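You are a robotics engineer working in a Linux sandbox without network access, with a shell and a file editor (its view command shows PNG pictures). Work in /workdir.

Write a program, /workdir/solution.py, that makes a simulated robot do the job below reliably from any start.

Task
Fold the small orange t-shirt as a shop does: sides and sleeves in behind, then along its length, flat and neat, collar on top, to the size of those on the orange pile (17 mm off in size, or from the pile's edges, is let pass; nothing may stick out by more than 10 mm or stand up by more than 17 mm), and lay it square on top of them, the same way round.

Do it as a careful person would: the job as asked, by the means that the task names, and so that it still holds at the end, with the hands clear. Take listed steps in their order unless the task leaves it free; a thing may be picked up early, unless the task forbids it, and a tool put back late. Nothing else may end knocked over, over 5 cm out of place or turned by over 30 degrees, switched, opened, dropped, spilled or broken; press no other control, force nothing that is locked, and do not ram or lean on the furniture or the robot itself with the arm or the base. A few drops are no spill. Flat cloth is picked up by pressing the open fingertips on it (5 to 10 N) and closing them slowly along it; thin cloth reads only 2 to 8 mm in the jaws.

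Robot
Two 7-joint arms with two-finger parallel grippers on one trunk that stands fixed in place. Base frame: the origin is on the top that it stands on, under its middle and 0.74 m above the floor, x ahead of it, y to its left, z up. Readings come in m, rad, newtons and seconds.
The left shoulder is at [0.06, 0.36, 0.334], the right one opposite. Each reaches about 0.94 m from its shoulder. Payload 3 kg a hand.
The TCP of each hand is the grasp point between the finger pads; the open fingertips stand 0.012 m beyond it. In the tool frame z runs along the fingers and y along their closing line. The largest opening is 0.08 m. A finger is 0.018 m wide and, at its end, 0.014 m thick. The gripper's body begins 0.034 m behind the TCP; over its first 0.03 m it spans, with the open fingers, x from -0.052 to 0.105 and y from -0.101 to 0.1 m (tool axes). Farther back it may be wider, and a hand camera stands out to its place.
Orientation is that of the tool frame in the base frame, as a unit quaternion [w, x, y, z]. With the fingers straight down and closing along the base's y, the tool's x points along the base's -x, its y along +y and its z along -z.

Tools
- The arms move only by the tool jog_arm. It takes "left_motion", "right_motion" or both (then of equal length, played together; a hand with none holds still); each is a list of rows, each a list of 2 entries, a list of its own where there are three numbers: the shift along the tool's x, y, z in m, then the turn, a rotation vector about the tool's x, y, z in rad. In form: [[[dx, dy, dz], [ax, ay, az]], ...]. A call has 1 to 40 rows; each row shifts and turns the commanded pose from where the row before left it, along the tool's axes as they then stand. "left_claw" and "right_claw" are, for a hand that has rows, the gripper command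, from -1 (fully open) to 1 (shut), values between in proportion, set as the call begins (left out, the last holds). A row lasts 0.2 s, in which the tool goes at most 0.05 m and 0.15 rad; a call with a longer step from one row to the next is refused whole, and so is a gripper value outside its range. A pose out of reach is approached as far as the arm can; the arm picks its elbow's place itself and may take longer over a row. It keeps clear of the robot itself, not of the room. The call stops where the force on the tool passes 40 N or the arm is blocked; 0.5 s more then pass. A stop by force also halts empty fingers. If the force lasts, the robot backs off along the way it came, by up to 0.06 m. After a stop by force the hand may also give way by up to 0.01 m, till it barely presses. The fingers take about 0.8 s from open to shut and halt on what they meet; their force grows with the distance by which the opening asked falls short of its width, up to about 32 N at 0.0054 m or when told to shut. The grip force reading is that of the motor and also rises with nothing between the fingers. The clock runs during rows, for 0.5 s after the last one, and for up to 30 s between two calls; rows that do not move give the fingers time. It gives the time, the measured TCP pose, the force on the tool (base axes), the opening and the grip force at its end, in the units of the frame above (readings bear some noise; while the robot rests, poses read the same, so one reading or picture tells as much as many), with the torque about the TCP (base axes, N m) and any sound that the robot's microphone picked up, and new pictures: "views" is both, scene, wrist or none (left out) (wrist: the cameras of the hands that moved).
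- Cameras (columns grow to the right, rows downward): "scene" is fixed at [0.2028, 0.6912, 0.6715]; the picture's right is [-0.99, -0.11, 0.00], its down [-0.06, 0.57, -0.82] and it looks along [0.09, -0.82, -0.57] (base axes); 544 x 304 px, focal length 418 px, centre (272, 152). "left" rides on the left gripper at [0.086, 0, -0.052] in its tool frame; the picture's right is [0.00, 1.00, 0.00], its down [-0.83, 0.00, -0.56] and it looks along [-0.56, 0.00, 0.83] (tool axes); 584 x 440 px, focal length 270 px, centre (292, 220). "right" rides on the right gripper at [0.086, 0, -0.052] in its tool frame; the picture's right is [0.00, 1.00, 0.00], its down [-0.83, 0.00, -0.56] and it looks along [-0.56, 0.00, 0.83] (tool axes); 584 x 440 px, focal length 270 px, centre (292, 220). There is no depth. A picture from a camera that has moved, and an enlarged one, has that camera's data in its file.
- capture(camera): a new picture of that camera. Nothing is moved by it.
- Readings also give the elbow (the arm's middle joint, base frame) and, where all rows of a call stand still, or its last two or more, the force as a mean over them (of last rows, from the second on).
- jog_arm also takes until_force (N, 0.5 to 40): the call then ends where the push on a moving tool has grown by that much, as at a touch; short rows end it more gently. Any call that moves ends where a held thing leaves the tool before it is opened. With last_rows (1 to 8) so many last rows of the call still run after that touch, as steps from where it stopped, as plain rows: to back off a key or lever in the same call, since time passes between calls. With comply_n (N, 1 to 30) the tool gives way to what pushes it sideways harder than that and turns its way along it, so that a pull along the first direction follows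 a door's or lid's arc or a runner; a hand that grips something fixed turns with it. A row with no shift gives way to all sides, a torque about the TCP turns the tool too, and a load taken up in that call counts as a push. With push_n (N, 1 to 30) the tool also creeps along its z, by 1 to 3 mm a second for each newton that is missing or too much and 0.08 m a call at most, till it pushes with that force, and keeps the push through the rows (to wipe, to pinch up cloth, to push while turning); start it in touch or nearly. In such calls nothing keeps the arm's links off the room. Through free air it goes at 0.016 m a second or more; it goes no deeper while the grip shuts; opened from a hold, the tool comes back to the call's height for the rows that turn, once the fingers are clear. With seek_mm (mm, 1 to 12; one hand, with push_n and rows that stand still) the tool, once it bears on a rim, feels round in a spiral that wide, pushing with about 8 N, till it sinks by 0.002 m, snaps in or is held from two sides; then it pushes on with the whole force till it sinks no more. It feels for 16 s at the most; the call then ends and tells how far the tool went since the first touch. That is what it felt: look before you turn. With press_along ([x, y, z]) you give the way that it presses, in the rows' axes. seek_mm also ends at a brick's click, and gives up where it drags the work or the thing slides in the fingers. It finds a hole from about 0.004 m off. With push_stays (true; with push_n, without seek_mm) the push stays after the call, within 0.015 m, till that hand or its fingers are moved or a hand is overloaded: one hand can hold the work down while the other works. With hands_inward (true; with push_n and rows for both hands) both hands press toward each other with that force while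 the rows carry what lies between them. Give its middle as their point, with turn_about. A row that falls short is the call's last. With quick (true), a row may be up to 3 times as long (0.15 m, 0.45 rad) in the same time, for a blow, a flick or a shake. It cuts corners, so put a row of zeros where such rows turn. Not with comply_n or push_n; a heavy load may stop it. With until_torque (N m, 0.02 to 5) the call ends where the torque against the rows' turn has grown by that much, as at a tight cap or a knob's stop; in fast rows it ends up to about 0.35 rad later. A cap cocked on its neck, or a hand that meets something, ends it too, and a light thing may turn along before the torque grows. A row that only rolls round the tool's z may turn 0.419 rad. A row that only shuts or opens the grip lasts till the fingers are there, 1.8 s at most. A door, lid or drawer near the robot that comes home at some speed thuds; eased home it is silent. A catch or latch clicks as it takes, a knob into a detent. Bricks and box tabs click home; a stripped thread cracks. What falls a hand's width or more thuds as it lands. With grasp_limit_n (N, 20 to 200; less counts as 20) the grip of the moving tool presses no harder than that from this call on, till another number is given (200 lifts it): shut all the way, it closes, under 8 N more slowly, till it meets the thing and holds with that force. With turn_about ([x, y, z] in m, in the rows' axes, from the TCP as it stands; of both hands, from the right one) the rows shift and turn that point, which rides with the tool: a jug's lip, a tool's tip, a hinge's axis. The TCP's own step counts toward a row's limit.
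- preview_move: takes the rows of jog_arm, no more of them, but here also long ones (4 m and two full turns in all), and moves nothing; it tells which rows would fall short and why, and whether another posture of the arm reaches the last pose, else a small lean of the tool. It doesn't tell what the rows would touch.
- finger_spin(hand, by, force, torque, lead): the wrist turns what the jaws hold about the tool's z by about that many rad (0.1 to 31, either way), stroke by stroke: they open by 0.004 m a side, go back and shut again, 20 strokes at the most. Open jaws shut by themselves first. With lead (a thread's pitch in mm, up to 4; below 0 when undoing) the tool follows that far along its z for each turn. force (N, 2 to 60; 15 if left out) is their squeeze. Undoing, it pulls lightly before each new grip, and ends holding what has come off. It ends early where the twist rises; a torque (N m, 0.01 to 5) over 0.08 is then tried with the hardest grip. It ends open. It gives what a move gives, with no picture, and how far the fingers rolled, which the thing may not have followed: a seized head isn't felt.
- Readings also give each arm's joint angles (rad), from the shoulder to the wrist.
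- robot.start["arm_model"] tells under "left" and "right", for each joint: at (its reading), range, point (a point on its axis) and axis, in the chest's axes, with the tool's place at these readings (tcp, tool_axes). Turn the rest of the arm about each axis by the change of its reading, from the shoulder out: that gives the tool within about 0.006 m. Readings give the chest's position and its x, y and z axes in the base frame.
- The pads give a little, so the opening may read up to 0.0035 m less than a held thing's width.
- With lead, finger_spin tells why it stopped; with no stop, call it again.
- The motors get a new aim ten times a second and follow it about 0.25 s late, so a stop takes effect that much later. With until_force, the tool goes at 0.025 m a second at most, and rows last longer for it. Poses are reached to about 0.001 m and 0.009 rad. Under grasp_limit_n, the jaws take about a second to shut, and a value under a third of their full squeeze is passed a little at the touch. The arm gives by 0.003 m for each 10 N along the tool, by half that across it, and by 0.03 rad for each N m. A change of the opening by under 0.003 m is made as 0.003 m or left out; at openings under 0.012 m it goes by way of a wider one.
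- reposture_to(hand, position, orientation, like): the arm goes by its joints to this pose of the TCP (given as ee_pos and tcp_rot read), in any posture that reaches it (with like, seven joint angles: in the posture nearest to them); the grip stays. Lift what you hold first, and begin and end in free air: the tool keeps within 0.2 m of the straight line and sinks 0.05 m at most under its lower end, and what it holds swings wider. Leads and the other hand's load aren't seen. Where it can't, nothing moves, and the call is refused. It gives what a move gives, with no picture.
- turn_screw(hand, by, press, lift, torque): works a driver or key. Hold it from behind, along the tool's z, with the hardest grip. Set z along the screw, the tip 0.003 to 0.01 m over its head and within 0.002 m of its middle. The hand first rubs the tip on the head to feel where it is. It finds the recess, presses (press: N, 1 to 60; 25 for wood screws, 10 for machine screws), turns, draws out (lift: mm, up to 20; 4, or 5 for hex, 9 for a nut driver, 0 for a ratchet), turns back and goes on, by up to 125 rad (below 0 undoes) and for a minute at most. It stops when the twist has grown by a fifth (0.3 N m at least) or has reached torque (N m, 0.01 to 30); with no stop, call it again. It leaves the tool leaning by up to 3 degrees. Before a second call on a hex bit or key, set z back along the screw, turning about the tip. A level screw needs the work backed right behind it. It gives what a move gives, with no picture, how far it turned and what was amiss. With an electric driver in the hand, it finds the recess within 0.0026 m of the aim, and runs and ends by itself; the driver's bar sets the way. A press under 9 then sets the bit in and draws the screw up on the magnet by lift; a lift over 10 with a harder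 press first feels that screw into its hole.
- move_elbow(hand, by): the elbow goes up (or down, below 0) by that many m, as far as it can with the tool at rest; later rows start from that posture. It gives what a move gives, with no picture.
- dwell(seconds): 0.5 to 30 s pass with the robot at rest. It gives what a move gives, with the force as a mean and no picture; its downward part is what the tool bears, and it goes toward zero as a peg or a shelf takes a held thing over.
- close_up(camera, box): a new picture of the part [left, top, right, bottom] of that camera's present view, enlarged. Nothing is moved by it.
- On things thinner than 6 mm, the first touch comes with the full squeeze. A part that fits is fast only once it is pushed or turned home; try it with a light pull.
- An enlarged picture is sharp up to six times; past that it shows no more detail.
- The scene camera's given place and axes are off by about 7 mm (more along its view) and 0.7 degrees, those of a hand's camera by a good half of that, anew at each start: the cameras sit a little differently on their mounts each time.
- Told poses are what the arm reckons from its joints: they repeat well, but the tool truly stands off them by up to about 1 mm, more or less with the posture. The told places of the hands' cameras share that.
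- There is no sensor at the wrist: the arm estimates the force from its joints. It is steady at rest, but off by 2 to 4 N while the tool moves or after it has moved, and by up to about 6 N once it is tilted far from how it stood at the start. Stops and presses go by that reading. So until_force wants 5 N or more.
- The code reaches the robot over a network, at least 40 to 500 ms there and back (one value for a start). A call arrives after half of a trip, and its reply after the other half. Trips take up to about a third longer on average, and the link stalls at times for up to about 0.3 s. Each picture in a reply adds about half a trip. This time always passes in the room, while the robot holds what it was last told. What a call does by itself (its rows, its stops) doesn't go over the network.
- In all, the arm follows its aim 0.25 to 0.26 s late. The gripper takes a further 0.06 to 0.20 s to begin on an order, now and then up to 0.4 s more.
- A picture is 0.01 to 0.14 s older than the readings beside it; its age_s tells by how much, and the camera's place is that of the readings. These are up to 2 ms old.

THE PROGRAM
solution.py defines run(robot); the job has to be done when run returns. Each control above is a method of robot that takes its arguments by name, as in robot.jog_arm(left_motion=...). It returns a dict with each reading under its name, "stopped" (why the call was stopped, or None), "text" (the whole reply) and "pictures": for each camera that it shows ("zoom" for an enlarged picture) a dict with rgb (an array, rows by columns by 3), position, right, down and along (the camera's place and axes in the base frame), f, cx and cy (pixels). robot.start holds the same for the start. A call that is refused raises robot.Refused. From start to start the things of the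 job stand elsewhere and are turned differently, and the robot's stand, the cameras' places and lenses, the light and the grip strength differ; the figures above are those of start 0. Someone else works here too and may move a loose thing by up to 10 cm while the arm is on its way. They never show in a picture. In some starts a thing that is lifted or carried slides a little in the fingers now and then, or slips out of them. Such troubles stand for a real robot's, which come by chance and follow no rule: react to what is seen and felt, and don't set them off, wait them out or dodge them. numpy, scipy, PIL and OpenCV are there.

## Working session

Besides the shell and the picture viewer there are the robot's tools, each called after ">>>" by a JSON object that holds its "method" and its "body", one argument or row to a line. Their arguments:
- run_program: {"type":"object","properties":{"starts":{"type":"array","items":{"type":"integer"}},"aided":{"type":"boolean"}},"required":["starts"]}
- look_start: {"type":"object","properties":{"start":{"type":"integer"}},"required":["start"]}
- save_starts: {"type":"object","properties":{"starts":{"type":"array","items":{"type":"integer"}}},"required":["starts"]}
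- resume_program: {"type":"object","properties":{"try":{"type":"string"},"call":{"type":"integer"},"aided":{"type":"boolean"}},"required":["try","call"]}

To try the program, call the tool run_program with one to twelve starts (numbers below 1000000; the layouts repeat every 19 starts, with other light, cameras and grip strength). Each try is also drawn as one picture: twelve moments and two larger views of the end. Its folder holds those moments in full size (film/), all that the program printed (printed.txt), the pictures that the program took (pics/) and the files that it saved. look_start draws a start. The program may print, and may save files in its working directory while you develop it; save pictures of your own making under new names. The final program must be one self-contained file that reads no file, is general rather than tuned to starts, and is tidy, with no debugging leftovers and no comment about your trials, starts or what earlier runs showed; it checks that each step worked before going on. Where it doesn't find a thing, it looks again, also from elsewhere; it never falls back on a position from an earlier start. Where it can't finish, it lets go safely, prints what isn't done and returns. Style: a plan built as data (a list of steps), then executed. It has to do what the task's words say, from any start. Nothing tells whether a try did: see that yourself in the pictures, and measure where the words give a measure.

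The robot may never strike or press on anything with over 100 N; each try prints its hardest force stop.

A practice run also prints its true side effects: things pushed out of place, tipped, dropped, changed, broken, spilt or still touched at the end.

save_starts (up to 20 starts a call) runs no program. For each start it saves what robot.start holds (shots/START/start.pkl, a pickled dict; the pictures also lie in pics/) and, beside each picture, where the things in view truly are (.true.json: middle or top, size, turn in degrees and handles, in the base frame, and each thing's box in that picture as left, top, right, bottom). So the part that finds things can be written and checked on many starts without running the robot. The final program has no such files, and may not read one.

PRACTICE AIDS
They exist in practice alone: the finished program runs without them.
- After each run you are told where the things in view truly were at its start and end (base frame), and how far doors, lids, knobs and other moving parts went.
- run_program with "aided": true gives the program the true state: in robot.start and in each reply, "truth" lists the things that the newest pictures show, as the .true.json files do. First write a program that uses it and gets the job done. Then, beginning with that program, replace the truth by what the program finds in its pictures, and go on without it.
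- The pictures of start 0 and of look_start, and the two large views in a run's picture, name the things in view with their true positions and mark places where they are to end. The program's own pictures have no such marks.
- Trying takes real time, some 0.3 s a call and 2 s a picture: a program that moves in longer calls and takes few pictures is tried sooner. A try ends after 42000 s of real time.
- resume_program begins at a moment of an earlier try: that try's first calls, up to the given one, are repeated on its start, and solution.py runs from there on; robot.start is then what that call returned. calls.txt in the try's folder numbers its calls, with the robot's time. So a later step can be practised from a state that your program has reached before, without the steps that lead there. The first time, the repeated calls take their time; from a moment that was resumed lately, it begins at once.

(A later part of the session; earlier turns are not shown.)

```bash
cd /workdir && ls && wc -l src/*.py && cat src/a_core.py
```

```text
dev
mont.py
pics
runs
shots
solution.py
src
start0
tr.py
  367 src/a_core.py
  272 src/b_vision.py
  569 src/c_job.py
    1 src/p.py
    7 src/t_batch.py
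   27 src/t_draw.py
   12 src/t_fl.py
   18 src/t_fold.py
   19 src/t_hang.py
   34 src/t_hem.py
   21 src/t_late.py
   24 src/t_lay.py
   23 src/t_probe.py
   32 src/t_reach.py
   31 src/t_shake.py
    3 src/t_stop.py
   87 src/x1.py
  110 src/x2.py
   92 src/z_hook.py
 1749 total
"""Fold a t-shirt as a shop does and lay it on the pile of folded ones.

Positions are in the table frame: the base frame turned so that x runs along the working
mat, away from the robot, and y across it, away from the table's open edge. Lengths are in
metres and angles in degrees. The job is the list PLAN at the end of the file.
"""
from collections import namedtuple

import cv2
import numpy as np
from scipy import ndimage
from scipy.spatial.transform import Rotation
from scipy.stats import theilslopes

LEFT, RIGHT = "left", "right"
HANDS = (LEFT, RIGHT)
UP = np.array([0.0, 0.0, 1.0])
STILL = [[0.0, 0.0, 0.0], [0.0, 0.0, 0.0]]


class Setback(Exception):
    """A step did not work."""


# ---------------------------------------------------------------- geometry

def point(x, y, z=0.0):
    return np.array([x, y, z], float)


def level(p, z=0.0):
    return point(p[0], p[1], z)


def span(v):
    return float(np.hypot(v[0], v[1]))


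def heading(angle):
    return point(np.cos(np.radians(angle)), np.sin(np.radians(angle)))


def bearing(v):
    return float(np.degrees(np.arctan2(v[1], v[0])))


def wrap(angle, period=360.0):
    return (angle + period / 2) % period - period / 2


def turn(axis, angle):
    return Rotation.from_rotvec(np.radians(angle) * np.asarray(axis, float)).as_matrix()


def facing(yaw, pitch=0.0):
    """Fingers down, closing across `yaw`; with `pitch` they point forward along it."""
    return turn(UP, yaw) @ turn((0, -1, 0), pitch) @ np.diag([-1.0, 1.0, -1.0])


def leaning(rotation, toward, angle):
    """The same hand with its wrist tipped toward a horizontal direction."""
    return turn(np.cross(UP, toward), angle) @ rotation


def yaw_of(rotation):
    return bearing(rotation[:, 1]) - 90.0


def closing_yaw(direction, near):
    """Of the two yaws that close the fingers along a direction, the one next to `near`."""
    return near + wrap(bearing(direction) - 90 - near, 180)


class Frame:
    """A place on the table with a direction `along` and one `across`, to its right."""

    def __init__(self, origin, angle):
        self.origin, self.angle = level(origin), angle
        self.along, self.across = heading(angle), heading(angle - 90)

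    def at(self, along, across, z=0.0):
        return self.origin + along * self.along + across * self.across + z * UP

    def local(self, points):
        offset = np.asarray(points)[..., :2] - self.origin[:2]
        return offset @ self.along[:2], offset @ self.across[:2]

    def turned(self, angle):
        return Frame(self.origin, self.angle + angle)

    def toward(self, other, part):
        """A frame part of the way to another."""
        return Frame(self.origin + part * (other.origin - self.origin),
                     self.angle + part * wrap(other.angle - self.angle))


def abreast(frame, along, z, half, roll=0.0, lean=0.0):
    """Both hands side by side, `half` off a frame's axis, closing along it, wrists leaning apart."""
    return {hand: (frame.at(along, side * half, z),
                   leaning(facing(frame.angle + 90 * side, lean), frame.along, roll))
            for hand, side in zip(HANDS, (1, -1))}


# ---------------------------------------------------------------- the arms

def jog_rows(track):
    """The steps between poses, each in the axes of the tool as it then stands."""
    return [[(tool.T @ (goal - position)).round(6).tolist(),
             Rotation.from_matrix(tool.T @ aim).as_rotvec().round(6).tolist()]
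            for (position, tool), (goal, aim) in zip(track, track[1:])]


class Arm:
    """Kinematics of one arm in the base frame, to choose postures with the elbow up."""

    def __init__(self, model, chest):
        self.rest = np.array(model["at"])
        self.low, self.high = np.array(model["range"]).T
        self.points = np.array(model["point"]) + chest
        self.axes = np.array(model["axis"], float)
        self.axes /= np.linalg.norm(self.axes, axis=1)[:, None]
        self.tcp = np.array(model["tcp"]) + chest
        self.tool = Rotation.from_matrix(np.array(model["tool_axes"]).T).as_matrix()
        self.shoulder = self.points[0]

    def forward(self, joints):
        turns = Rotation.from_rotvec(self.axes * (joints - self.rest)[:, None]).as_matrix()
        rotation, shift, points, axes = np.eye(3), np.zeros(3), [], []
        for step, pivot, axis in zip(turns, self.points, self.axes):
            points.append(rotation @ pivot + shift)
            axes.append(rotation @ axis)
            shift = shift + rotation @ (pivot - step @ pivot)
            rotation = rotation @ step
        return rotation @ self.tcp + shift, rotation @ self.tool, np.array(points), np.array(axes)

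    def posture(self, position, rotation):
        """Joint angles for a pose with the upper arm untwisted, or None where it is out of reach."""
        azimuth = np.radians(bearing(position - self.shoulder))
        free = [0, 1, 3, 4, 5, 6]
        for wrist in (-0.8, -2.6, 1.0):
            joints = np.array([-azimuth, 0.2, 0.0, 2.2, 0.0, 0.6, wrist])
            for _ in range(60):
                tcp, tool, points, axes = self.forward(joints)
                error = np.r_[position - tcp, Rotation.from_matrix(rotation @ tool.T).as_rotvec()]
                if np.abs(error).max() < 5e-4:
                    return joints
                jacobian = np.vstack([np.cross(axes, tcp - points).T, axes.T])[:, free]
                step = jacobian.T @ np.linalg.solve(jacobian @ jacobian.T + 1e-5 * np.eye(6), error)
                joints[free] += step * 0.4 / max(np.abs(step).max(), 0.4)
                joints = np.clip(joints, self.low + 0.04, self.high - 0.04)
        return None


class Rig:
    """The robot, commanded in the table frame."""

    FINGERTIP = 0.012                    # beyond the TCP
    WRIST = 0.207                        # behind the TCP
    WRIST_REACH = (0.325, 0.76)          # from the shoulder
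    CAMERA = point(0.086, 0.0, -0.052)   # in the tool frame
    CAMERA_PITCH = -23.0                 # keeps the fingers out of the middle of a top view
    SWING = 6                            # rows in which the hanging shirt swings to and fro

    def __init__(self, robot, table_angle):
        self.robot, self.now = robot, dict(robot.start)
        self.axes = turn(UP, table_angle)
        self.holding = set()
        self.camera_error = {hand: np.zeros(3) for hand in HANDS}   # in the tool frame
        chest = np.array(self.now["chest position"])
        self.arms = {hand: Arm(self.now["arm_model"][hand], chest) for hand in HANDS}

    def call(self, tool, **arguments):
        try:
            reply = getattr(self.robot, tool)(**arguments)
        except self.robot.Refused as refusal:
            raise Setback(f"{tool} was refused: {refusal}") from refusal
        self.now.update(reply)
        return reply

    def position(self, hand):
        return self.axes.T @ np.array(self.now[hand + "_ee_pos"])

    def rotation(self, hand):
        return self.axes.T @ Rotation.from_quat(np.roll(self.now[hand + "_tcp_rot"], -1)).as_matrix()

    def shoulder(self, hand):
        return self.axes.T @ self.arms[hand].shoulder

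    def reaches(self, hand, position, rotation):
        reach = np.linalg.norm(position - self.WRIST * rotation[:, 2] - self.shoulder(hand))
        return self.WRIST_REACH[0] <= reach <= self.WRIST_REACH[1]

    def within_reach(self, hand, position, rotation, axis=None):
        """The rotation, tipped as little as needed (about an axis) to keep the wrist in the arm's range."""
        angles = range(-60, 40, 3) if axis is None else range(-36, 37, 3)
        if axis is None:
            axis = heading(bearing(position - self.shoulder(hand)) + 90)
        for angle in sorted(angles, key=abs):
            if self.reaches(hand, position, turn(axis, angle) @ rotation):
                return turn(axis, angle) @ rotation
        return rotation

    def tracks(self, paths, step, calm):
        """The hands' poses row by row, in time with each other, from where they are through their paths.

        With `calm` the way is averaged over one swing of the hanging shirt, which keeps it from swinging.
        """
        tracks = {hand: [(self.position(hand), self.rotation(hand))] for hand in paths}
        for goals in zip(*paths.values()):
            legs = {}
            for hand, (goal, aim) in zip(paths, goals):
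                position, rotation = tracks[hand][-1]
                aim = rotation if aim is None else self.within_reach(hand, goal, aim)
                legs[hand] = position, rotation, goal - position, Rotation.from_matrix(rotation.T @ aim).as_rotvec()
            count = 1 + int(max(max(np.linalg.norm(shift) / step, np.linalg.norm(twist) / 0.14)
                                for _, _, shift, twist in legs.values()))
            for hand, (position, rotation, shift, twist) in legs.items():
                tracks[hand] += [(position + part * shift, rotation @ Rotation.from_rotvec(part * twist).as_matrix())
                                 for part in np.arange(1, count + 1) / count]
        if calm:
            for hand, track in tracks.items():
                positions, rotations = zip(*track[:1] * (self.SWING // 2), *track, *track[-1:] * (self.SWING // 2))
                tracks[hand] = list(zip(ndimage.uniform_filter1d(positions, self.SWING, axis=0, mode="nearest"), rotations))
        return tracks

    def move(self, paths, step=0.045, opening=None, rest=0, calm=False, stalls=2, **touch):
        """Go through {hand: [(position, rotation or None), ...]}; True if ended by a touch.

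        Where an arm stalls on the way, the elbows are raised and the rest of the way is tried again.
        """
        tracks = {hand: track + track[-1:] * rest for hand, track in self.tracks(paths, step, calm).items()}
        claws = {} if opening is None else {hand + "_claw": max(1 - opening / 0.04, -1) for hand in paths}
        for first in range(0, len(next(iter(tracks.values()))) - 1, 40):
            parts = {hand: track[first:first + 41] for hand, track in tracks.items()}
            motions = {hand + "_motion": jog_rows(part) for hand, part in parts.items()}
            stopped = self.call("jog_arm", **motions, **claws, **touch)["stopped"]
            self.check_grips()
            if stopped and touch:
                return True
            if stopped:
                raise Setback(f"the arm was stopped: {stopped}")
            distances = np.max([[np.linalg.norm(position - self.position(hand)) for position, _ in part]
                                for hand, part in parts.items()], axis=0)
            if distances[-1] > 0.025 and not touch:
                if not (stalls and [hand for hand in paths if self.raise_elbow(hand)]):
                    raise Setback("a hand did not get to its place")
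                onward = first + distances.argmin() + 1
                return self.move({hand: track[onward:] for hand, track in tracks.items()}, 0.049, stalls=stalls - 1)
        return False

    def follow(self, stations, **options):
        """Go through [{hand: (position, rotation)}, ...]."""
        return self.move({hand: [poses[hand] for poses in stations] for hand in stations[0]}, **options)

    def shift(self, shifts, **options):
        """Move hands by a list of offsets from where they are, without turning them."""
        paths = {hand: [(self.position(hand) + offset, None) for offset in offsets]
                 for hand, offsets in shifts.items()}
        return self.move(paths, **options)

    def travel(self, hand, position, rotation):
        """Take an empty hand through free air to a pose, with the elbow up if there is a way."""
        rotation = self.within_reach(hand, position, rotation)
        place, tool = self.axes @ position, self.axes @ rotation
        joints = self.arms[hand].posture(place, tool)
        orientation = np.roll(Rotation.from_matrix(tool).as_quat(), 1)
        like = {} if joints is None else {"like": joints.tolist()}
        try:
            reply = self.call("reposture_to", hand=hand, position=place.tolist(),
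                              orientation=orientation.tolist(), **like)
        except Setback:
            self.move({hand: [(position, rotation)]})
            return
        if reply["stopped"]:
            raise Setback(f"the arm was stopped: {reply['stopped']}")

    def raise_elbow(self, hand):
        """Bring an elbow back over its arm; True if it had sagged to the side."""
        _, lift, twist = self.now[hand + "_joint angles"][:3]
        sagged = abs(np.sin(lift) * np.sin(twist)) > 0.2
        if sagged:
            self.call("move_elbow", hand=hand, by=0.15)
        return sagged

    def approach(self, poses):
        for hand, (position, rotation) in poses.items():
            self.travel(hand, position, rotation)

    def check_grips(self):
        lost = {hand for hand in self.holding if self.now[hand + "_grip_width"] < 0.0006}
        self.holding -= lost
        if lost:
            raise Setback(f"no cloth in the {' and '.join(sorted(lost))} hand")

    def press(self, hands, force, shut=False):
        """Push the fingertips down on what is just below them."""
        claws = {hand + "_claw": 1 for hand in hands if shut}
        reply = self.call("jog_arm", **{hand + "_motion": [STILL] * 2 for hand in hands}, **claws, push_n=force)
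        if reply["stopped"]:
            raise Setback(f"the arm was stopped: {reply['stopped']}")

    def stand_on(self, grips, opening):
        """Press open fingertips on the cloth at {hand: (place, rotation)}, both equally low."""
        above = {}
        for hand, (place, rotation) in grips.items():
            rotation = self.within_reach(hand, place, rotation, axis=rotation[:, 1])
            if not self.reaches(hand, place, rotation):
                raise Setback(f"the {hand} hand can't get to the cloth")
            above[hand] = [(place + 0.07 * UP, rotation)]
        self.move(above, opening=opening)
        self.move({hand: [(place + 0.019 * UP, None)] for hand, (place, _) in grips.items()}, step=0.02)
        self.press(grips, 6)

    def grip(self, hands, force=6):
        self.press(hands, force, shut=True)
        if max(self.now[hand + "_grip_width"] for hand in hands) > 0.016:
            raise Setback("the fingers did not shut")
        self.holding |= set(hands)
        self.check_grips()

    def pinch(self, grips, opening=0.04, least=0.0):
        """A hand that gets less than `least` of cloth between its fingers pinches once more, harder."""
        self.stand_on(grips, opening)
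        self.grip(grips)
        thin = [hand for hand in grips if self.now[hand + "_grip_width"] < least]
        if thin:
            self.holding -= set(thin)
            self.shift({hand: [0 * UP] for hand in thin}, opening=opening + 0.006, rest=1)
            self.press(thin, 10)
            self.grip(thin, 10)

    def pinch_corner(self, hand, tip, way, yaw):
        """Pinch a corner that points along `way`; on thick cloth, tip the outer finger down."""
        self.stand_on({hand: (tip - 0.007 * way, facing(closing_yaw(way, yaw)))}, 0.036)
        if self.position(hand)[2] > 0.018:
            place = self.position(hand) + 0.003 * way + 0.002 * UP
            self.move({hand: [(place, leaning(self.rotation(hand), way, 10))]})
            self.press([hand], 8)
        self.grip([hand], 8)

    def release(self, ways, opening=0.026):
        """Open a little, slip off the cloth's edge by {hand: offset} and rise, opening fully."""
        self.holding -= set(ways)
        self.shift({hand: [0 * UP] for hand in ways}, opening=opening, rest=1)
        self.shift({hand: [way, way + 0.06 * UP] for hand, way in ways.items()}, step=0.03)
        self.shift({hand: [0.06 * UP + self.clearance(hand)] for hand in ways}, opening=0.08)

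    def clearance(self, hand):
        """The step that takes a hand clear of the other one."""
        away = 2 * self.position(hand) - self.position(LEFT) - self.position(RIGHT)
        return max(0.11 - span(away) / 2, 0) * heading(bearing(away))

    def look(self, hand, centre, half, height, yaw, slant=0.0):
        """A picture of `half` to either side of `centre`, from `height` and `slant` off the vertical."""
        camera = level(centre, height) - height * np.tan(np.radians(slant)) * heading(yaw)
        wide = min(270 * half / height, 292)
        high = min(0.85 * wide, 168)
        box = [292 - wide, 168 - high, 292 + wide, 168 + high]
        return self.picture(hand, camera, facing(yaw, self.CAMERA_PITCH + slant), box)

    def picture(self, hand, camera, rotation, box):
        """Bring a hand's camera to a place and take a part of its view."""
        self.travel(hand, camera - rotation @ self.CAMERA, rotation)
        reply = self.call("close_up", camera=hand, box=[int(side) for side in box])
        picture = Picture(reply["pictures"]["zoom"], self.axes)
        picture.position += self.rotation(hand) @ self.camera_error[hand]
        return picture
```

```bash
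cd /workdir && cat src/b_vision.py
```

```text
# ---------------------------------------------------------------- seeing

GRID = 0.002                 # of the top views
PILE_TOP = 0.048
PILE_RIM = 0.032             # height of the pile's outline
LAID_RIM = 0.060             # ... and of that of a shirt on it
CUFF = 0.089                 # length of a sleeve's end

Pile = namedtuple("Pile", "frame length width picture")  # frame: its middle, toward the collars
Edge = namedtuple("Edge", "offset slope wobble")         # a straight side in a frame
Cuff = namedtuple("Cuff", "tip way side")                # its edge runs to the left (1) or right (-1) of `way`


def disc(radius):
    size = 2 * int(round(radius / GRID)) + 1
    return cv2.getStructuringElement(cv2.MORPH_ELLIPSE, (size, size))


def opened(mask, radius):
    return cv2.morphologyEx(mask.astype(np.uint8), cv2.MORPH_OPEN, disc(radius)) > 0


def closed(mask, radius):
    return cv2.morphologyEx(mask.astype(np.uint8), cv2.MORPH_CLOSE, disc(radius),
                            borderType=cv2.BORDER_CONSTANT, borderValue=0) > 0


def patches(mask, least_area):
    """The connected parts of a mask, the largest first."""
    labels, _ = ndimage.label(mask)
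    areas = np.bincount(labels.ravel())[1:] * GRID ** 2
    return [labels == index + 1 for index in np.argsort(-areas) if areas[index] >= least_area]


class Picture:
    """A camera picture with its camera's place in the table frame."""

    def __init__(self, data, axes):
        self.rgb = cv2.GaussianBlur(data["rgb"], (0, 0), 0.7)
        self.focal, self.centre = data["f"], np.array([data["cx"], data["cy"]])
        self.position = axes.T @ np.array(data["position"])
        self.basis = axes.T @ np.array([data["right"], data["down"], data["along"]]).T

    def pixels(self, points):
        seen = (points - self.position) @ self.basis
        return self.centre + self.focal * seen[..., :2] / np.maximum(seen[..., 2:], 1e-3)


class View:
    """A picture redrawn on a grid of points in space, with its colours sorted."""

    def __init__(self, picture, points):
        self.picture, self.points = picture, points
        pixels = (picture.pixels(points) - 0.5).astype(np.float32)
        self.rgb = cv2.remap(picture.rgb, pixels[..., 0], pixels[..., 1], cv2.INTER_LINEAR)
        self.seen = np.all((pixels >= 0) & (pixels <= np.array(picture.rgb.shape[1::-1]) - 1), -1)
        red, green, blue = np.moveaxis(self.rgb.astype(np.float32) + 3, -1, 0)
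        self.blueness = (blue - red) / (blue + red)
        least_red = np.where(red > 250, 0.1, 0.19)   # overexposed orange turns yellow
        self.orange = self.seen & ((red - green) / (red + green) > least_red) & (self.blueness < -0.34)
        self.lightness = green + blue

    def cloth(self):
        """Orange cloth with its print, without specks."""
        return opened(ndimage.binary_fill_holes(self.orange), 0.004)


class TopView(View):
    """The table from above, to scale at a given height."""

    def __init__(self, picture, z):
        x, y = np.meshgrid(np.arange(-0.15, 1.0, GRID), np.arange(-0.65, 0.2, GRID), indexing="ij")
        super().__init__(picture, np.stack([x, y, np.full_like(x, z)], -1))
        self.z = z

    def shows(self, place, radius):
        return self.seen[np.linalg.norm(self.points[..., :2] - place[:2], axis=-1) < radius].all()

    def hidden_by(self, pile):
        """Where the pile appears in this view."""
        camera, mask = self.picture.position, np.zeros(self.seen.shape, np.uint8)
        corners = np.array([pile.frame.at(a * (pile.length / 2 + 0.012), b * (pile.width / 2 + 0.012), z)
                            for a in (-1, 1) for b in (-1, 1) for z in (0.006, PILE_TOP)])
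        shown = camera + (corners - camera) * (self.z - camera[2]) / (corners[:, 2:] - camera[2])
        cells = ((shown - self.points[0, 0])[:, 1::-1] / GRID).astype(np.int32)
        return cv2.fillConvexPoly(mask, cv2.convexHull(cells), 1) > 0


class Shape:
    """The outline of the shirt in a top view."""

    def __init__(self, view, mask):
        self.view, self.mask = view, mask
        self.points = view.points[mask][:, :2]
        self.middle = level(self.points.mean(0))

    def tip(self, direction, allowed=None):
        """The outermost point toward a direction, and the way that the cloth points there."""
        points = self.points if allowed is None else self.points[allowed]
        reach = points @ direction[:2]
        tip = points[reach > reach.max() - 0.003].mean(0)
        around = self.points[np.linalg.norm(self.points - tip, axis=1) < 0.05]
        return level(tip), heading(bearing(tip - around.mean(0)))

    def angle_at(self, corner):
        """The angle that the cloth fills around a corner."""
        return 360 * (np.linalg.norm(self.points - corner[:2], axis=1) < 0.05).sum() * GRID ** 2 / (np.pi * 0.05 ** 2)

    def outline(self):
        """Points of the outline at even steps of GRID, counterclockwise."""
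        contours = cv2.findContours(self.mask.astype(np.uint8), cv2.RETR_EXTERNAL, cv2.CHAIN_APPROX_NONE)[0]
        columns, rows = max(contours, key=len)[:, 0].T
        points = ndimage.gaussian_filter1d(self.view.points[rows, columns, :2], 1, axis=0, mode="wrap")
        run = np.cumsum(np.linalg.norm(points - np.roll(points, 1, 0), axis=1))
        return np.column_stack([np.interp(np.arange(0, run[-1], GRID), run, values, period=run[-1]) for values in points.T])

    def round_from(self, corner, distance):
        """The point of the outline a distance on from a corner, and the way out of the cloth there."""
        outline = self.outline()
        index = np.linalg.norm(outline - corner[:2], axis=1).argmin() + int(round(distance / GRID))
        before, here, after = outline[np.array([index - 9, index, index + 9]) % len(outline)]
        return level(here), heading(bearing(after - before) - 90)

    def cuffs(self):
        """Sleeve ends, the clearest first: straight edges of a cuff's length between square corners.

        Each is given by its upper corner, which has less cloth around it, and the way that this points.
        """
        outline, found = self.outline(), []
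        for first in range(len(outline)):
            for count in range(40, 55, 2):
                run = outline[np.arange(first - 8, first + count + 9) % len(outline)]
                edge = run[8:-8]
                before, along, after = bearing(edge[0] - run[0]), bearing(edge[-1] - edge[0]), bearing(run[-1] - edge[-1])
                turns = wrap(along - before), wrap(after - along)
                if min(turns) > 40:
                    bow = np.abs((edge - edge[0]) @ heading(along + 90)[:2]).max()
                    square = np.minimum(turns, 75).sum() - 2 * max(max(turns) - 95, 0)
                    misfit = 8000 * bow + 2000 * max(abs(span(edge[-1] - edge[0]) - CUFF) - 0.005, 0)
                    found.append((square - misfit, edge[0], edge[-1], along))
        cuffs = []
        for _, begin, end, along in sorted((cuff for cuff in found if cuff[0] > 100), key=lambda cuff: -cuff[0]):
            around = [np.linalg.norm(self.points - corner, axis=1) for corner in (begin, end)]
            upper = int((around[1] < 0.06).sum() < (around[0] < 0.06).sum())
            way = heading(along + (-135, -45)[upper])
            tip = self.tip(way, around[upper] < 0.015)[0]
            whole = self.view.shows(begin, 0.012) and self.view.shows(end, 0.012)
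            if whole and all(span(tip - other) > 0.11 for other, _, _ in cuffs):
                cuffs.append(Cuff(tip, way, 1 - 2 * upper))
        return cuffs

    def edge(self, frame, side, low, high):
        """The left (-1) or right (1) side between two distances along a frame."""
        along, across = frame.local(self.points)
        stations = np.arange(low, high, 0.005)
        slices = [across[np.abs(along - station) < 0.0025] for station in stations]
        if min(len(part) for part in slices) == 0:
            raise Setback("the shirt does not lie where it should")
        outermost = np.array([side * (side * part).max() for part in slices])
        slope, offset = theilslopes(outermost, stations, method="joint")[:2]
        return Edge(offset, slope, np.abs(outermost - offset - slope * stations).max())

    def ends(self, frame, half_width):
        """Where the cloth begins and ends along a frame, within a band around its axis."""
        along, across = frame.local(self.points)
        slices = [along[np.abs(across - station) < 0.0025]
                  for station in np.arange(-half_width, half_width, 0.005)]
        if min(len(part) for part in slices) == 0:
            raise Setback("the shirt does not lie where it should")
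        return (np.percentile([part.min() for part in slices], 35),
                np.percentile([part.max() for part in slices], 85))


def shift_between(first, second):
    """By how much the table appears shifted in one picture against another from the same place."""
    views, margin = [TopView(picture, 0.006) for picture in (first, second)], 15
    shared = cv2.erode((views[0].seen & views[1].seen).astype(np.uint8), disc(0.04))
    inner = np.s_[margin:-margin, margin:-margin]
    before, after = (np.clip(view.blueness, -0.4, 0.2) for view in views)
    misfit = cv2.matchTemplate(after, before[inner], cv2.TM_SQDIFF, mask=shared[inner].astype(np.float32))
    return GRID * (np.array(np.unravel_index(misfit.argmin(), misfit.shape)) - margin)


def find_mat(picture):
    """The turn of the mat in the table frame, y of the table's open edge beside it, and x of its end."""
    view = TopView(picture, 0.0)
    lit = view.seen & (view.lightness > 30)
    blue = lit & (view.blueness > np.percentile(view.blueness[lit], 96) - 0.14)
    parts = patches(opened(blue, 0.008), 0.01)
    if not parts:
        raise Setback("the mat is not in view")
    points = view.points[np.any(parts, 0)][:, :2]
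    angle = cv2.minAreaRect(points.astype(np.float32))[2]
    middle, rim = points[:, 0].mean(), points[:, 1].min()
    band = np.abs(view.points[:, 0, 0] - middle) < 0.1
    beyond = (view.points[0, :, 1] < rim - 0.012) & (view.points[0, :, 1] > rim - 0.08)
    profile = np.median(view.blueness[band][:, beyond], 0)
    drop = ndimage.gaussian_filter1d(profile, 1.5, order=1)
    bare = patches(opened(view.seen & (np.abs(view.blueness - profile[-6:].mean()) < 0.07), 0.008), 0.01)
    if not bare:
        raise Setback("the table is not in view")
    end = np.percentile(view.points[bare[0]][:, 0], 99.7)
    return wrap(angle, 90), float(view.points[0, beyond, 1][np.argmax(drop)]), float(end)


def find_pile(picture, angle_before=None):
    """The folded shirts: an orange rectangle with white print near its fold, or None."""
    view = TopView(picture, PILE_RIM)
    cloth = ndimage.binary_fill_holes(closed(view.orange, 0.006))
    best, most = None, 0.002
    for core in patches(opened(cloth, 0.045), 0.015):
        mask = opened(cloth & (cv2.dilate(core.astype(np.uint8), disc(0.05)) > 0), 0.008)
        mask = max(patches(mask, 0.0), key=lambda part: (part & core).sum())
        centre, size, angle = cv2.minAreaRect(view.points[mask][:, :2].astype(np.float32))
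        white = mask & ~view.orange & (view.lightness > 1.6 * np.median(view.lightness[mask]))
        boxy = mask.sum() * GRID ** 2 > 0.76 * size[0] * size[1] and max(size) < 0.29
        if boxy and white.sum() * GRID ** 2 > most:
            frame = Frame(centre, angle if size[0] > size[1] else angle + 90)
            if frame.local(view.points[white])[0].mean() > 0:
                frame = frame.turned(180)
            if angle_before is not None:
                frame = Frame(centre, angle_before + wrap(angle - angle_before, 90))
            best, most = Pile(frame, max(size), min(size), picture), white.sum() * GRID ** 2
    return best


def find_shirt(picture, pile, near=None, z=0.006):
    """The loose shirt: the largest cloth beside the pile, or the one next to a place."""
    view = TopView(picture, z)
    cloth = view.cloth()
    if pile is not None:
        cloth &= ~view.hidden_by(pile)
    shapes = [Shape(view, part & cloth) for part in patches(closed(cloth, 0.018), 0.005)]
    shapes = [shape for shape in shapes if shape.middle[0] < 0.6 or pile is None]
    if not shapes:
        raise Setback("the shirt is not in view")
    if near is None:
        return shapes[0]
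    return min(shapes, key=lambda shape: np.linalg.norm(shape.points - near[:2], axis=1).min())


def find_lowest(pictures, hand):
    """The lowest point of the shirt that hangs from a place, by two level views of it."""
    sideways, z = np.meshgrid(np.arange(-0.16, 0.16, GRID), np.arange(0.03, 0.42, GRID), indexing="ij")
    normals, heights = [], []
    for picture in pictures:
        side = heading(bearing(hand - picture.position) + 90)
        view = View(picture, level(hand) + sideways[..., None] * side + z[..., None] * UP)
        parts = patches(opened(closed(view.orange, 0.004), 0.004), 0.002)
        if not parts:
            raise Setback("the shirt is not seen to hang from the hand")
        points = view.points[parts[0]]
        lowest = points[points[:, 2] < points[:, 2].min() + 0.006].mean(0)
        normals.append(heading(bearing(lowest - picture.position) + 90)[:2])
        heights.append(lowest[2])
    offsets = [normal @ picture.position[:2] for normal, picture in zip(normals, pictures)]
    return level(np.linalg.solve(normals, offsets), np.mean(heights))


def find_relief(pictures, frame):
    """Along, across, height and view of the pile's surroundings, by where two pictures of them agree."""
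    along, across = np.meshgrid(*[np.arange(-0.17, 0.17, GRID)] * 2, indexing="ij")
    ground = frame.at(along[..., None], across[..., None])
    levels, misfits = np.arange(0.0, 0.12, 0.001), []
    for z in levels:
        first, second = (np.log(View(picture, ground + z * UP).lightness) for picture in pictures)
        difference = first - second
        misfits.append(cv2.GaussianBlur(np.abs(difference - cv2.GaussianBlur(difference, (0, 0), 4)), (0, 0), 2.5))
    height = ndimage.median_filter(levels[np.argmin(misfits, axis=0)], 5)
    return along, across, height, View(pictures[0], ground + height[..., None] * UP)
```

```bash
cd /workdir && sed -n 1,300p src/c_job.py
```

```text
# ---------------------------------------------------------------- the job

LENGTH = 0.425               # the flat shirt, from hem to collar
HALF_BODY = 0.155            # ... from its middle to a side seam
HALF_SPAN = 0.25             # ... and to the tip of a sleeve
SLEEVE_ALONG = 0.315         # from the hem to the tip of a sleeve
HEM_GRIP, SLEEVE_GRIP = 0.018, 0.315  # from the hem to the hands that hold one side
SHOULDER_IN = 0.184          # from the tip of a sleeve to where the side fold meets the shoulder
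HEM_IN = 0.07                # from a corner of the hem to where it meets the hem
BITE = 0.027                 # of cloth from an edge that a pinch takes in
BOTH_PLIES = 0.0032          # in the jaws, at least, with the shirt's front and back between them
FOLD_ROUND = 0.009           # by which a side fold bulges beyond its line
HALF_GRIP = 0.071            # from the folded shirt's middle to each of the hands that hold one end
PILE_X = (0.55, 0.59)        # where both hands reach the pile
SPREAD = 0.015               # by which the folded shirt widens while it hangs
BOARD_HALF = 0.115           # of the board under the pile, across

PARKED = {LEFT: (point(0.62, 0.08, 0.32), facing(-30)),
          RIGHT: (point(0.03, -0.60, 0.30), facing(-20))}

Step = namedtuple("Step", "name action again_from")


class Job:
    """What is known of the table, and where the work is to be done on it."""

    def __init__(self, robot):
        self.rig = Rig(robot, table_angle=45.0)
        self.table_edge = None       # y of the open edge
        self.clear_to = None         # x up to which the table is needed
        self.site = None             # hem's middle of the flat shirt, toward the collar
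        self.strip_site = None       # the same once both sides are folded
        self.pile = None
        self.pushed = 0.0            # how far the board is from its own place
        self.drawing_yaw = None      # of the right hand, for the hanging shirt's lowest corner to trail
        self.flat = None             # the shirt as last seen flat
        self.layings = 0             # how often it has been laid along the first fold
        self.packet = None           # fold's middle of the folded shirt, toward the collar

    def choose_sites(self, table_end):
        """Work as near the open edge as may be, where both arms have room, and leave room for the pile."""
        edge, self.clear_to = max(self.table_edge, -0.39), min(0.58, table_end - 0.18)
        sleeve = Frame(point(self.clear_to - 0.405, edge + 0.022), 171)
        self.site = Frame(sleeve.at(-SLEEVE_ALONG, HALF_SPAN), sleeve.angle)
        self.strip_site = Frame(point(self.clear_to - 0.11, edge + 0.10), 180)

    @property
    def half_strip(self):
        """From the shirt's middle to where its sides are folded."""
        return (self.pile.width - SPREAD) / 2

    def park(self, *hands):
        for hand in hands:
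            if np.linalg.norm(self.rig.position(hand) - PARKED[hand][0]) > 0.01:
                self.rig.travel(hand, *PARKED[hand])

    def on_table(self, place, margin=0.04):
        return point(place[0], max(place[1], self.table_edge + margin), place[2])

    def see_shirt(self, hand, centre, half, height, yaw, slant=0.0, z=0.006):
        """Look for the shirt at a place; where it isn't seen, once more from higher up."""
        try:
            return find_shirt(self.rig.look(hand, centre, half, height, yaw, slant), self.pile, centre, z)
        except Setback:
            return find_shirt(self.rig.look(hand, centre, 0.45, 0.5, yaw, slant), self.pile, centre, z)

    def see_pile(self):
        """Find the pile anew from straight above it, widening the view if it has gone."""
        for half, height in ((0.2, 0.34), (0.4, 0.5), (0.2, 0.34)):
            frame = self.pile.frame
            found = find_pile(self.rig.look(LEFT, frame.origin, half, height, frame.angle - 90), frame.angle)
            if found is not None:
                self.pile = found
                if span(found.frame.origin - frame.origin) < 0.04:
                    return found
        raise Setback("the pile is not in view")


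def survey(job):
    """Find the mat, the table's edge and the pile, and choose where to fold."""
    rig = job.rig
    rig.shift({hand: [0 * UP] for hand in HANDS}, opening=0.08)
    job.park(RIGHT)
    for centre in (point(0.40, -0.18), point(0.55, -0.12), point(0.45, -0.28)):
        picture = rig.look(LEFT, centre, 0.6, 0.55, -90)
        job.pile = find_pile(picture)
        if job.pile is not None:
            break
    else:
        raise Setback("the pile is not in view")
    angle, job.table_edge, table_end = find_mat(picture)
    if abs(angle) > 2:
        rig.axes = turn(UP, angle) @ rig.axes
        raise Setback("the table stands turned")
    job.choose_sites(table_end)
    job.park(LEFT)


def align_cameras(job):
    """Find how far each hand's camera is off its told place: turned about, it shows the table shifted."""
    rig = job.rig
    for hand, centre, yaws in ((LEFT, point(0.36, -0.26), (-135, 45)), (RIGHT, point(0.3, -0.2), (100, -80))):
        pictures, rotations = zip(*[(rig.look(hand, centre, 0.3, 0.3, yaw), rig.rotation(hand)) for yaw in yaws])
        error = np.linalg.lstsq((rotations[0] - rotations[1])[:2], shift_between(*pictures), rcond=None)[0]
        if np.linalg.norm(error) > 0.014:
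            raise Setback("the shirt moved between two pictures")
        rig.camera_error[hand] += error
        job.park(LEFT)


def find_heap(job):
    return job.see_shirt(RIGHT, point(0.24, -0.2), 0.45, 0.52, 0)


def bring_into_reach(job):
    """If the shirt lies at the robot's foot, press on it and slide it out onto the mat."""
    rig, goal = job.rig, point(0.23, -0.16)
    middle = find_heap(job).middle
    if middle[0] < goal[0] - 0.04:
        lead = 0.03 * heading(bearing(goal - middle))
        rig.travel(RIGHT, level(middle + lead, 0.16), facing(bearing(lead)))
        rig.move({RIGHT: [(level(middle + lead, 0.07), None)]})
        rig.move({RIGHT: [(level(middle + lead, 0.025), None)]}, step=0.005, until_force=8)
        rig.press([RIGHT], 6)
        rig.move({RIGHT: [(level(goal + lead, rig.position(RIGHT)[2]), None)]}, step=0.015, push_n=6)
        rig.shift({RIGHT: [0.12 * UP]})


def can_pinch(job, points):
    """Which of these places the right hand gets to, clear of the edge, the robot and the pile."""
    def beyond(place, distance):
        return np.linalg.norm(points[..., :2] - place[:2], axis=-1) > distance

    return ((points[..., 1] > job.table_edge + 0.012) & beyond(point(0, 0), 0.17)
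            & beyond(job.rig.shoulder(RIGHT), 0.295) & beyond(job.pile.frame.origin, 0.19))


def pick_up(job):
    """Lift the shirt by the tip of a sleeve; if none shows, by the end that was last drawn out."""
    rig = job.rig
    shirt = find_heap(job)
    size = np.abs(shirt.points - shirt.middle[:2]).max()
    shirt = job.see_shirt(RIGHT, shirt.middle, 1.2 * size + 0.07, min(0.2 + 1.2 * size, 0.52), 0, z=0.003)
    allowed = can_pinch(job, shirt.points)
    if not allowed.any():
        raise Setback("the shirt lies out of reach")
    cuffs = [cuff for cuff in shirt.cuffs() if can_pinch(job, cuff.tip)]
    tip, way, side = cuffs[0] if cuffs else Cuff(*shirt.tip(heading(20), allowed), 1)
    # The lowest corner will hang to the side of the cuff's edge: the hand faces that way if its wrist can.
    yaw, job.drawing_yaw = wrap(bearing(way) + 90 * side - 75) + 75, 38
    if yaw > 180:
        yaw, job.drawing_yaw = yaw - 180, 190
    yaw = max(yaw, -80)
    rig.travel(RIGHT, level(tip, 0.12), facing(yaw))
    rig.pinch_corner(RIGHT, tip, heading(closing_yaw(heading(yaw), bearing(way))), yaw)
    rig.move({RIGHT: [(level(tip, 0.1), None), (level(shirt.middle, 0.35), None)]})
    rig.travel(RIGHT, point(0.12, -0.24, 0.6), facing(job.drawing_yaw))


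def push_board(job, distance):
    """Slide the board with the pile away from the robot, or toward it, by its edge."""
    rig, start = job.rig, job.pile.frame
    way = np.sign(distance) * start.across
    hand = leaning(facing(start.angle + 90), -way, 8)
    begin = start.origin - (BOARD_HALF + 0.04) * way + 0.0155 * UP
    end = begin + (0.031 + abs(distance)) * way
    rig.travel(LEFT, begin + 0.14 * UP, hand)
    rig.move({LEFT: [(begin + 0.06 * UP, hand)]})
    if rig.move({LEFT: [(begin, None)]}, step=0.005, until_force=12):
        rig.shift({LEFT: [0.12 * UP]})
        raise Setback("the fingers met something beside the board")
    rig.move({LEFT: [(end, None)]}, step=0.012)
    rig.shift({LEFT: [-0.02 * way, -0.03 * way + 0.15 * UP]})
    job.pile = job.pile._replace(frame=Frame(start.origin + abs(distance) * way, start.angle))
    job.pushed += (job.see_pile().frame.origin - start.origin) @ start.across


def room_lacking(job):
    """How far the board must slide for the hands to clear the pile at the hem."""
    frame = job.pile.frame
    nearest = min(frame.at(end * job.pile.length / 2, -job.pile.width / 2)[0] for end in (-1, 1))
    return (job.clear_to - nearest) / frame.across[0]


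def make_room(job):
    if room_lacking(job) > 0:
        job.see_pile()
        if room_lacking(job) > 0.005:
            push_board(job, room_lacking(job) + 0.005)
        if room_lacking(job) > 0.015:
            raise Setback("the pile is still in the way")
    job.park(LEFT)


def draw_out(job):
    """Lower the hanging shirt on a shallow path, so that its lowest corner trails behind."""
    start, end = point(0.54, -0.09, 0.6), job.on_table(point(0.1, -0.35, 0.19))
    hand = facing(job.drawing_yaw)
    job.rig.move({RIGHT: [(start, hand)]}, calm=True, rest=2)
    job.rig.move({RIGHT: [(level(start + ahead * (end - start), start[2] + down * (end - start)[2]), hand)
                          for ahead, down in ((0.25, 0.1), (0.5, 0.3), (0.75, 0.6), (1, 1))]})


def take_tip(job, hand, guess, toward, yaw, check):
    """Pinch the outermost point of the cloth toward a bearing, looking anew after a miss."""
    for tries_left in (2, 1, 0):
        shirt = job.see_shirt(hand, guess, 0.2, 0.3, yaw, slant=18)
        tip, way = shirt.tip(heading(toward))
        if tip[1] < job.table_edge + 0.012:
            raise Setback("the corner hangs over the table's edge")
        check(tip, any(span(tip - cuff) < 0.03 for cuff, _, _ in shirt.cuffs()))
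        way = heading(toward + np.clip(wrap(bearing(way) - toward), -35, 35))
        try:
            return job.rig.pinch_corner(hand, tip, way, yaw)
        except Setback:
            if not tries_left:
                raise
            job.rig.shift({hand: [0.1 * UP]})
            job.rig.shift({hand: [0.02 * UP]}, opening=0.08)
            guess = tip


def take_hem_corner(job):
    def check(tip, is_cuff):
        if is_cuff or span(tip - job.rig.position(RIGHT)) < 0.32:
            raise Setback("the right hand does not hold a sleeve's end")

    take_tip(job, LEFT, point(0.4, -0.17), 31, -59, check)


def lay_doubled(job):
    """Stretch the diagonal and lay the shirt down doubled, with a free sleeve trailing."""
    rig, line, way = job.rig, heading(-82), heading(8)
    gap = min(np.linalg.norm(rig.position(LEFT) - rig.position(RIGHT)), 0.37)
    start, twist = point(0.21, -0.07, 0.38), closing_yaw(line, job.drawing_yaw) + 10
    turned = {LEFT: facing(-12), RIGHT: facing(twist - 10)}
    rig.follow([{LEFT: (place, facing(yaw)), RIGHT: (place + gap * heading(toward), facing(yaw + twist))}
                for place, yaw, toward in ((point(0.42, -0.08, 0.24), -50, -140), (point(0.36, -0.06, 0.36), -30, -115),
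                                           (start, -10, -82))])
    for hand in HANDS:
        rig.raise_elbow(hand)
    rig.move({RIGHT: [(start + 0.45 * line, None)]}, step=0.005, until_force=6)
    gap = span(rig.position(RIGHT) - rig.position(LEFT)) - 0.015
    path = [level(start + ahead * way, z) for ahead, z in ((0.0, 0.33), (0.06, 0.29), (0.17, 0.2))]
    rig.move({LEFT: [(place, turned[LEFT]) for place in path + [point(0.47, -0.06, 0.12)]],
              RIGHT: [(place + gap * line, turned[RIGHT]) for place in path]
              + [(point(0.46, -0.44, 0.12), turned[RIGHT])]}, step=0.035)
    rig.move({RIGHT: [(job.on_table(point(0.44, -0.42, 0.045)), None)]}, step=0.035)
    rig.release({RIGHT: 0.005 * line}, opening=0.04)
    rig.raise_elbow(LEFT)


def take_other_sleeve(job):
    def check(tip, is_cuff):
        if span(tip - job.rig.position(LEFT)) < (0.18 if is_cuff else 0.21):
            raise Setback("the left hand does not hold the hem's corner")

    take_tip(job, RIGHT, point(0.25, -0.16), 151, 40, check)


def lay_flat(job):
    """Hang the shirt by one side, lay it out and fold that side over in the same sweep."""
    rig, site = job.rig, job.site
    upright = facing(site.angle - 180)
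    grips = {LEFT: (HEM_GRIP, HALF_BODY - BITE), RIGHT: (SLEEVE_GRIP, HALF_SPAN - BITE)}
    drop = HALF_SPAN - HALF_BODY
    # Turning the sleeve keeps the collar from curling under.
    twists = {LEFT: 0, RIGHT: 55}
    # Way left to its place in the spread shirt, height, lean and part of the turn of the hand that has the sleeve.
    sweep = [(0.343, 0.515, 0, 1), (0.583, 0.505, 0, 1), (0.583, 0.465, 0, 1), (0.458, 0.425, 0, 1),
             (0.253, 0.31, 10, 1), (0.115, 0.215, 24, 0.4)]
    stations = [{hand: (site.at(grips[hand][0], grips[hand][1] - short + lower * min(short / 0.25, 1), z - lower),
                        leaning(facing(site.angle - 180 + part * twists[hand]), -site.across, lean * (hand == RIGHT)))
                 for hand, lower in ((LEFT, drop), (RIGHT, 0.0))} for short, z, lean, part in sweep]
    # Place across the shirt, height and lean of the left hand and of the right while they fold.
    hem_end, sleeve_end = (2 * job.half_strip - 2 * FOLD_ROUND - grips[hand][1] for hand in HANDS)
    fold = [((0.095, 0.085, 0), (0.137, 0.175, 28)), ((0.10, 0.05, 0), (0.115, 0.135, 26)),
            ((0.08, 0.045, 3), (0.035, 0.11, 18)), ((hem_end + 0.01, 0.033, 6), (sleeve_end + 0.03, 0.065, 15)),
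            ((hem_end, 0.024, 8), (sleeve_end, 0.028, 15))]
    stations += [{hand: (site.at(grips[hand][0], across, z), leaning(upright, -site.across, lean))
                  for hand, (across, z, lean) in zip(HANDS, row)} for row in fold]
    rise = {hand: (level(0.7 * rig.position(hand) + 0.3 * stations[0][hand][0], 0.18), None) for hand in HANDS}
    rig.follow([rise] + stations[:2], rest=1)
    rig.follow(stations[2:], step=0.032)
    rig.release({hand: -0.02 * site.across for hand in HANDS})
    job.layings = 0


Flat = namedtuple("Flat", "frame hem_corner sleeve_tip fault")


def read_flat(job, shirt):
    """Measure the shirt that lies with one side folded; `fault` tells what is wrong with it."""
    site = job.site
    hem, _ = shirt.ends(site, 0.05)
    fold = shirt.edge(site, 1, hem + 0.04, hem + 0.32)
    frame = Frame(site.at(hem, fold.offset + fold.slope * hem - job.half_strip),
                  site.angle - np.degrees(np.arctan(fold.slope)))
```

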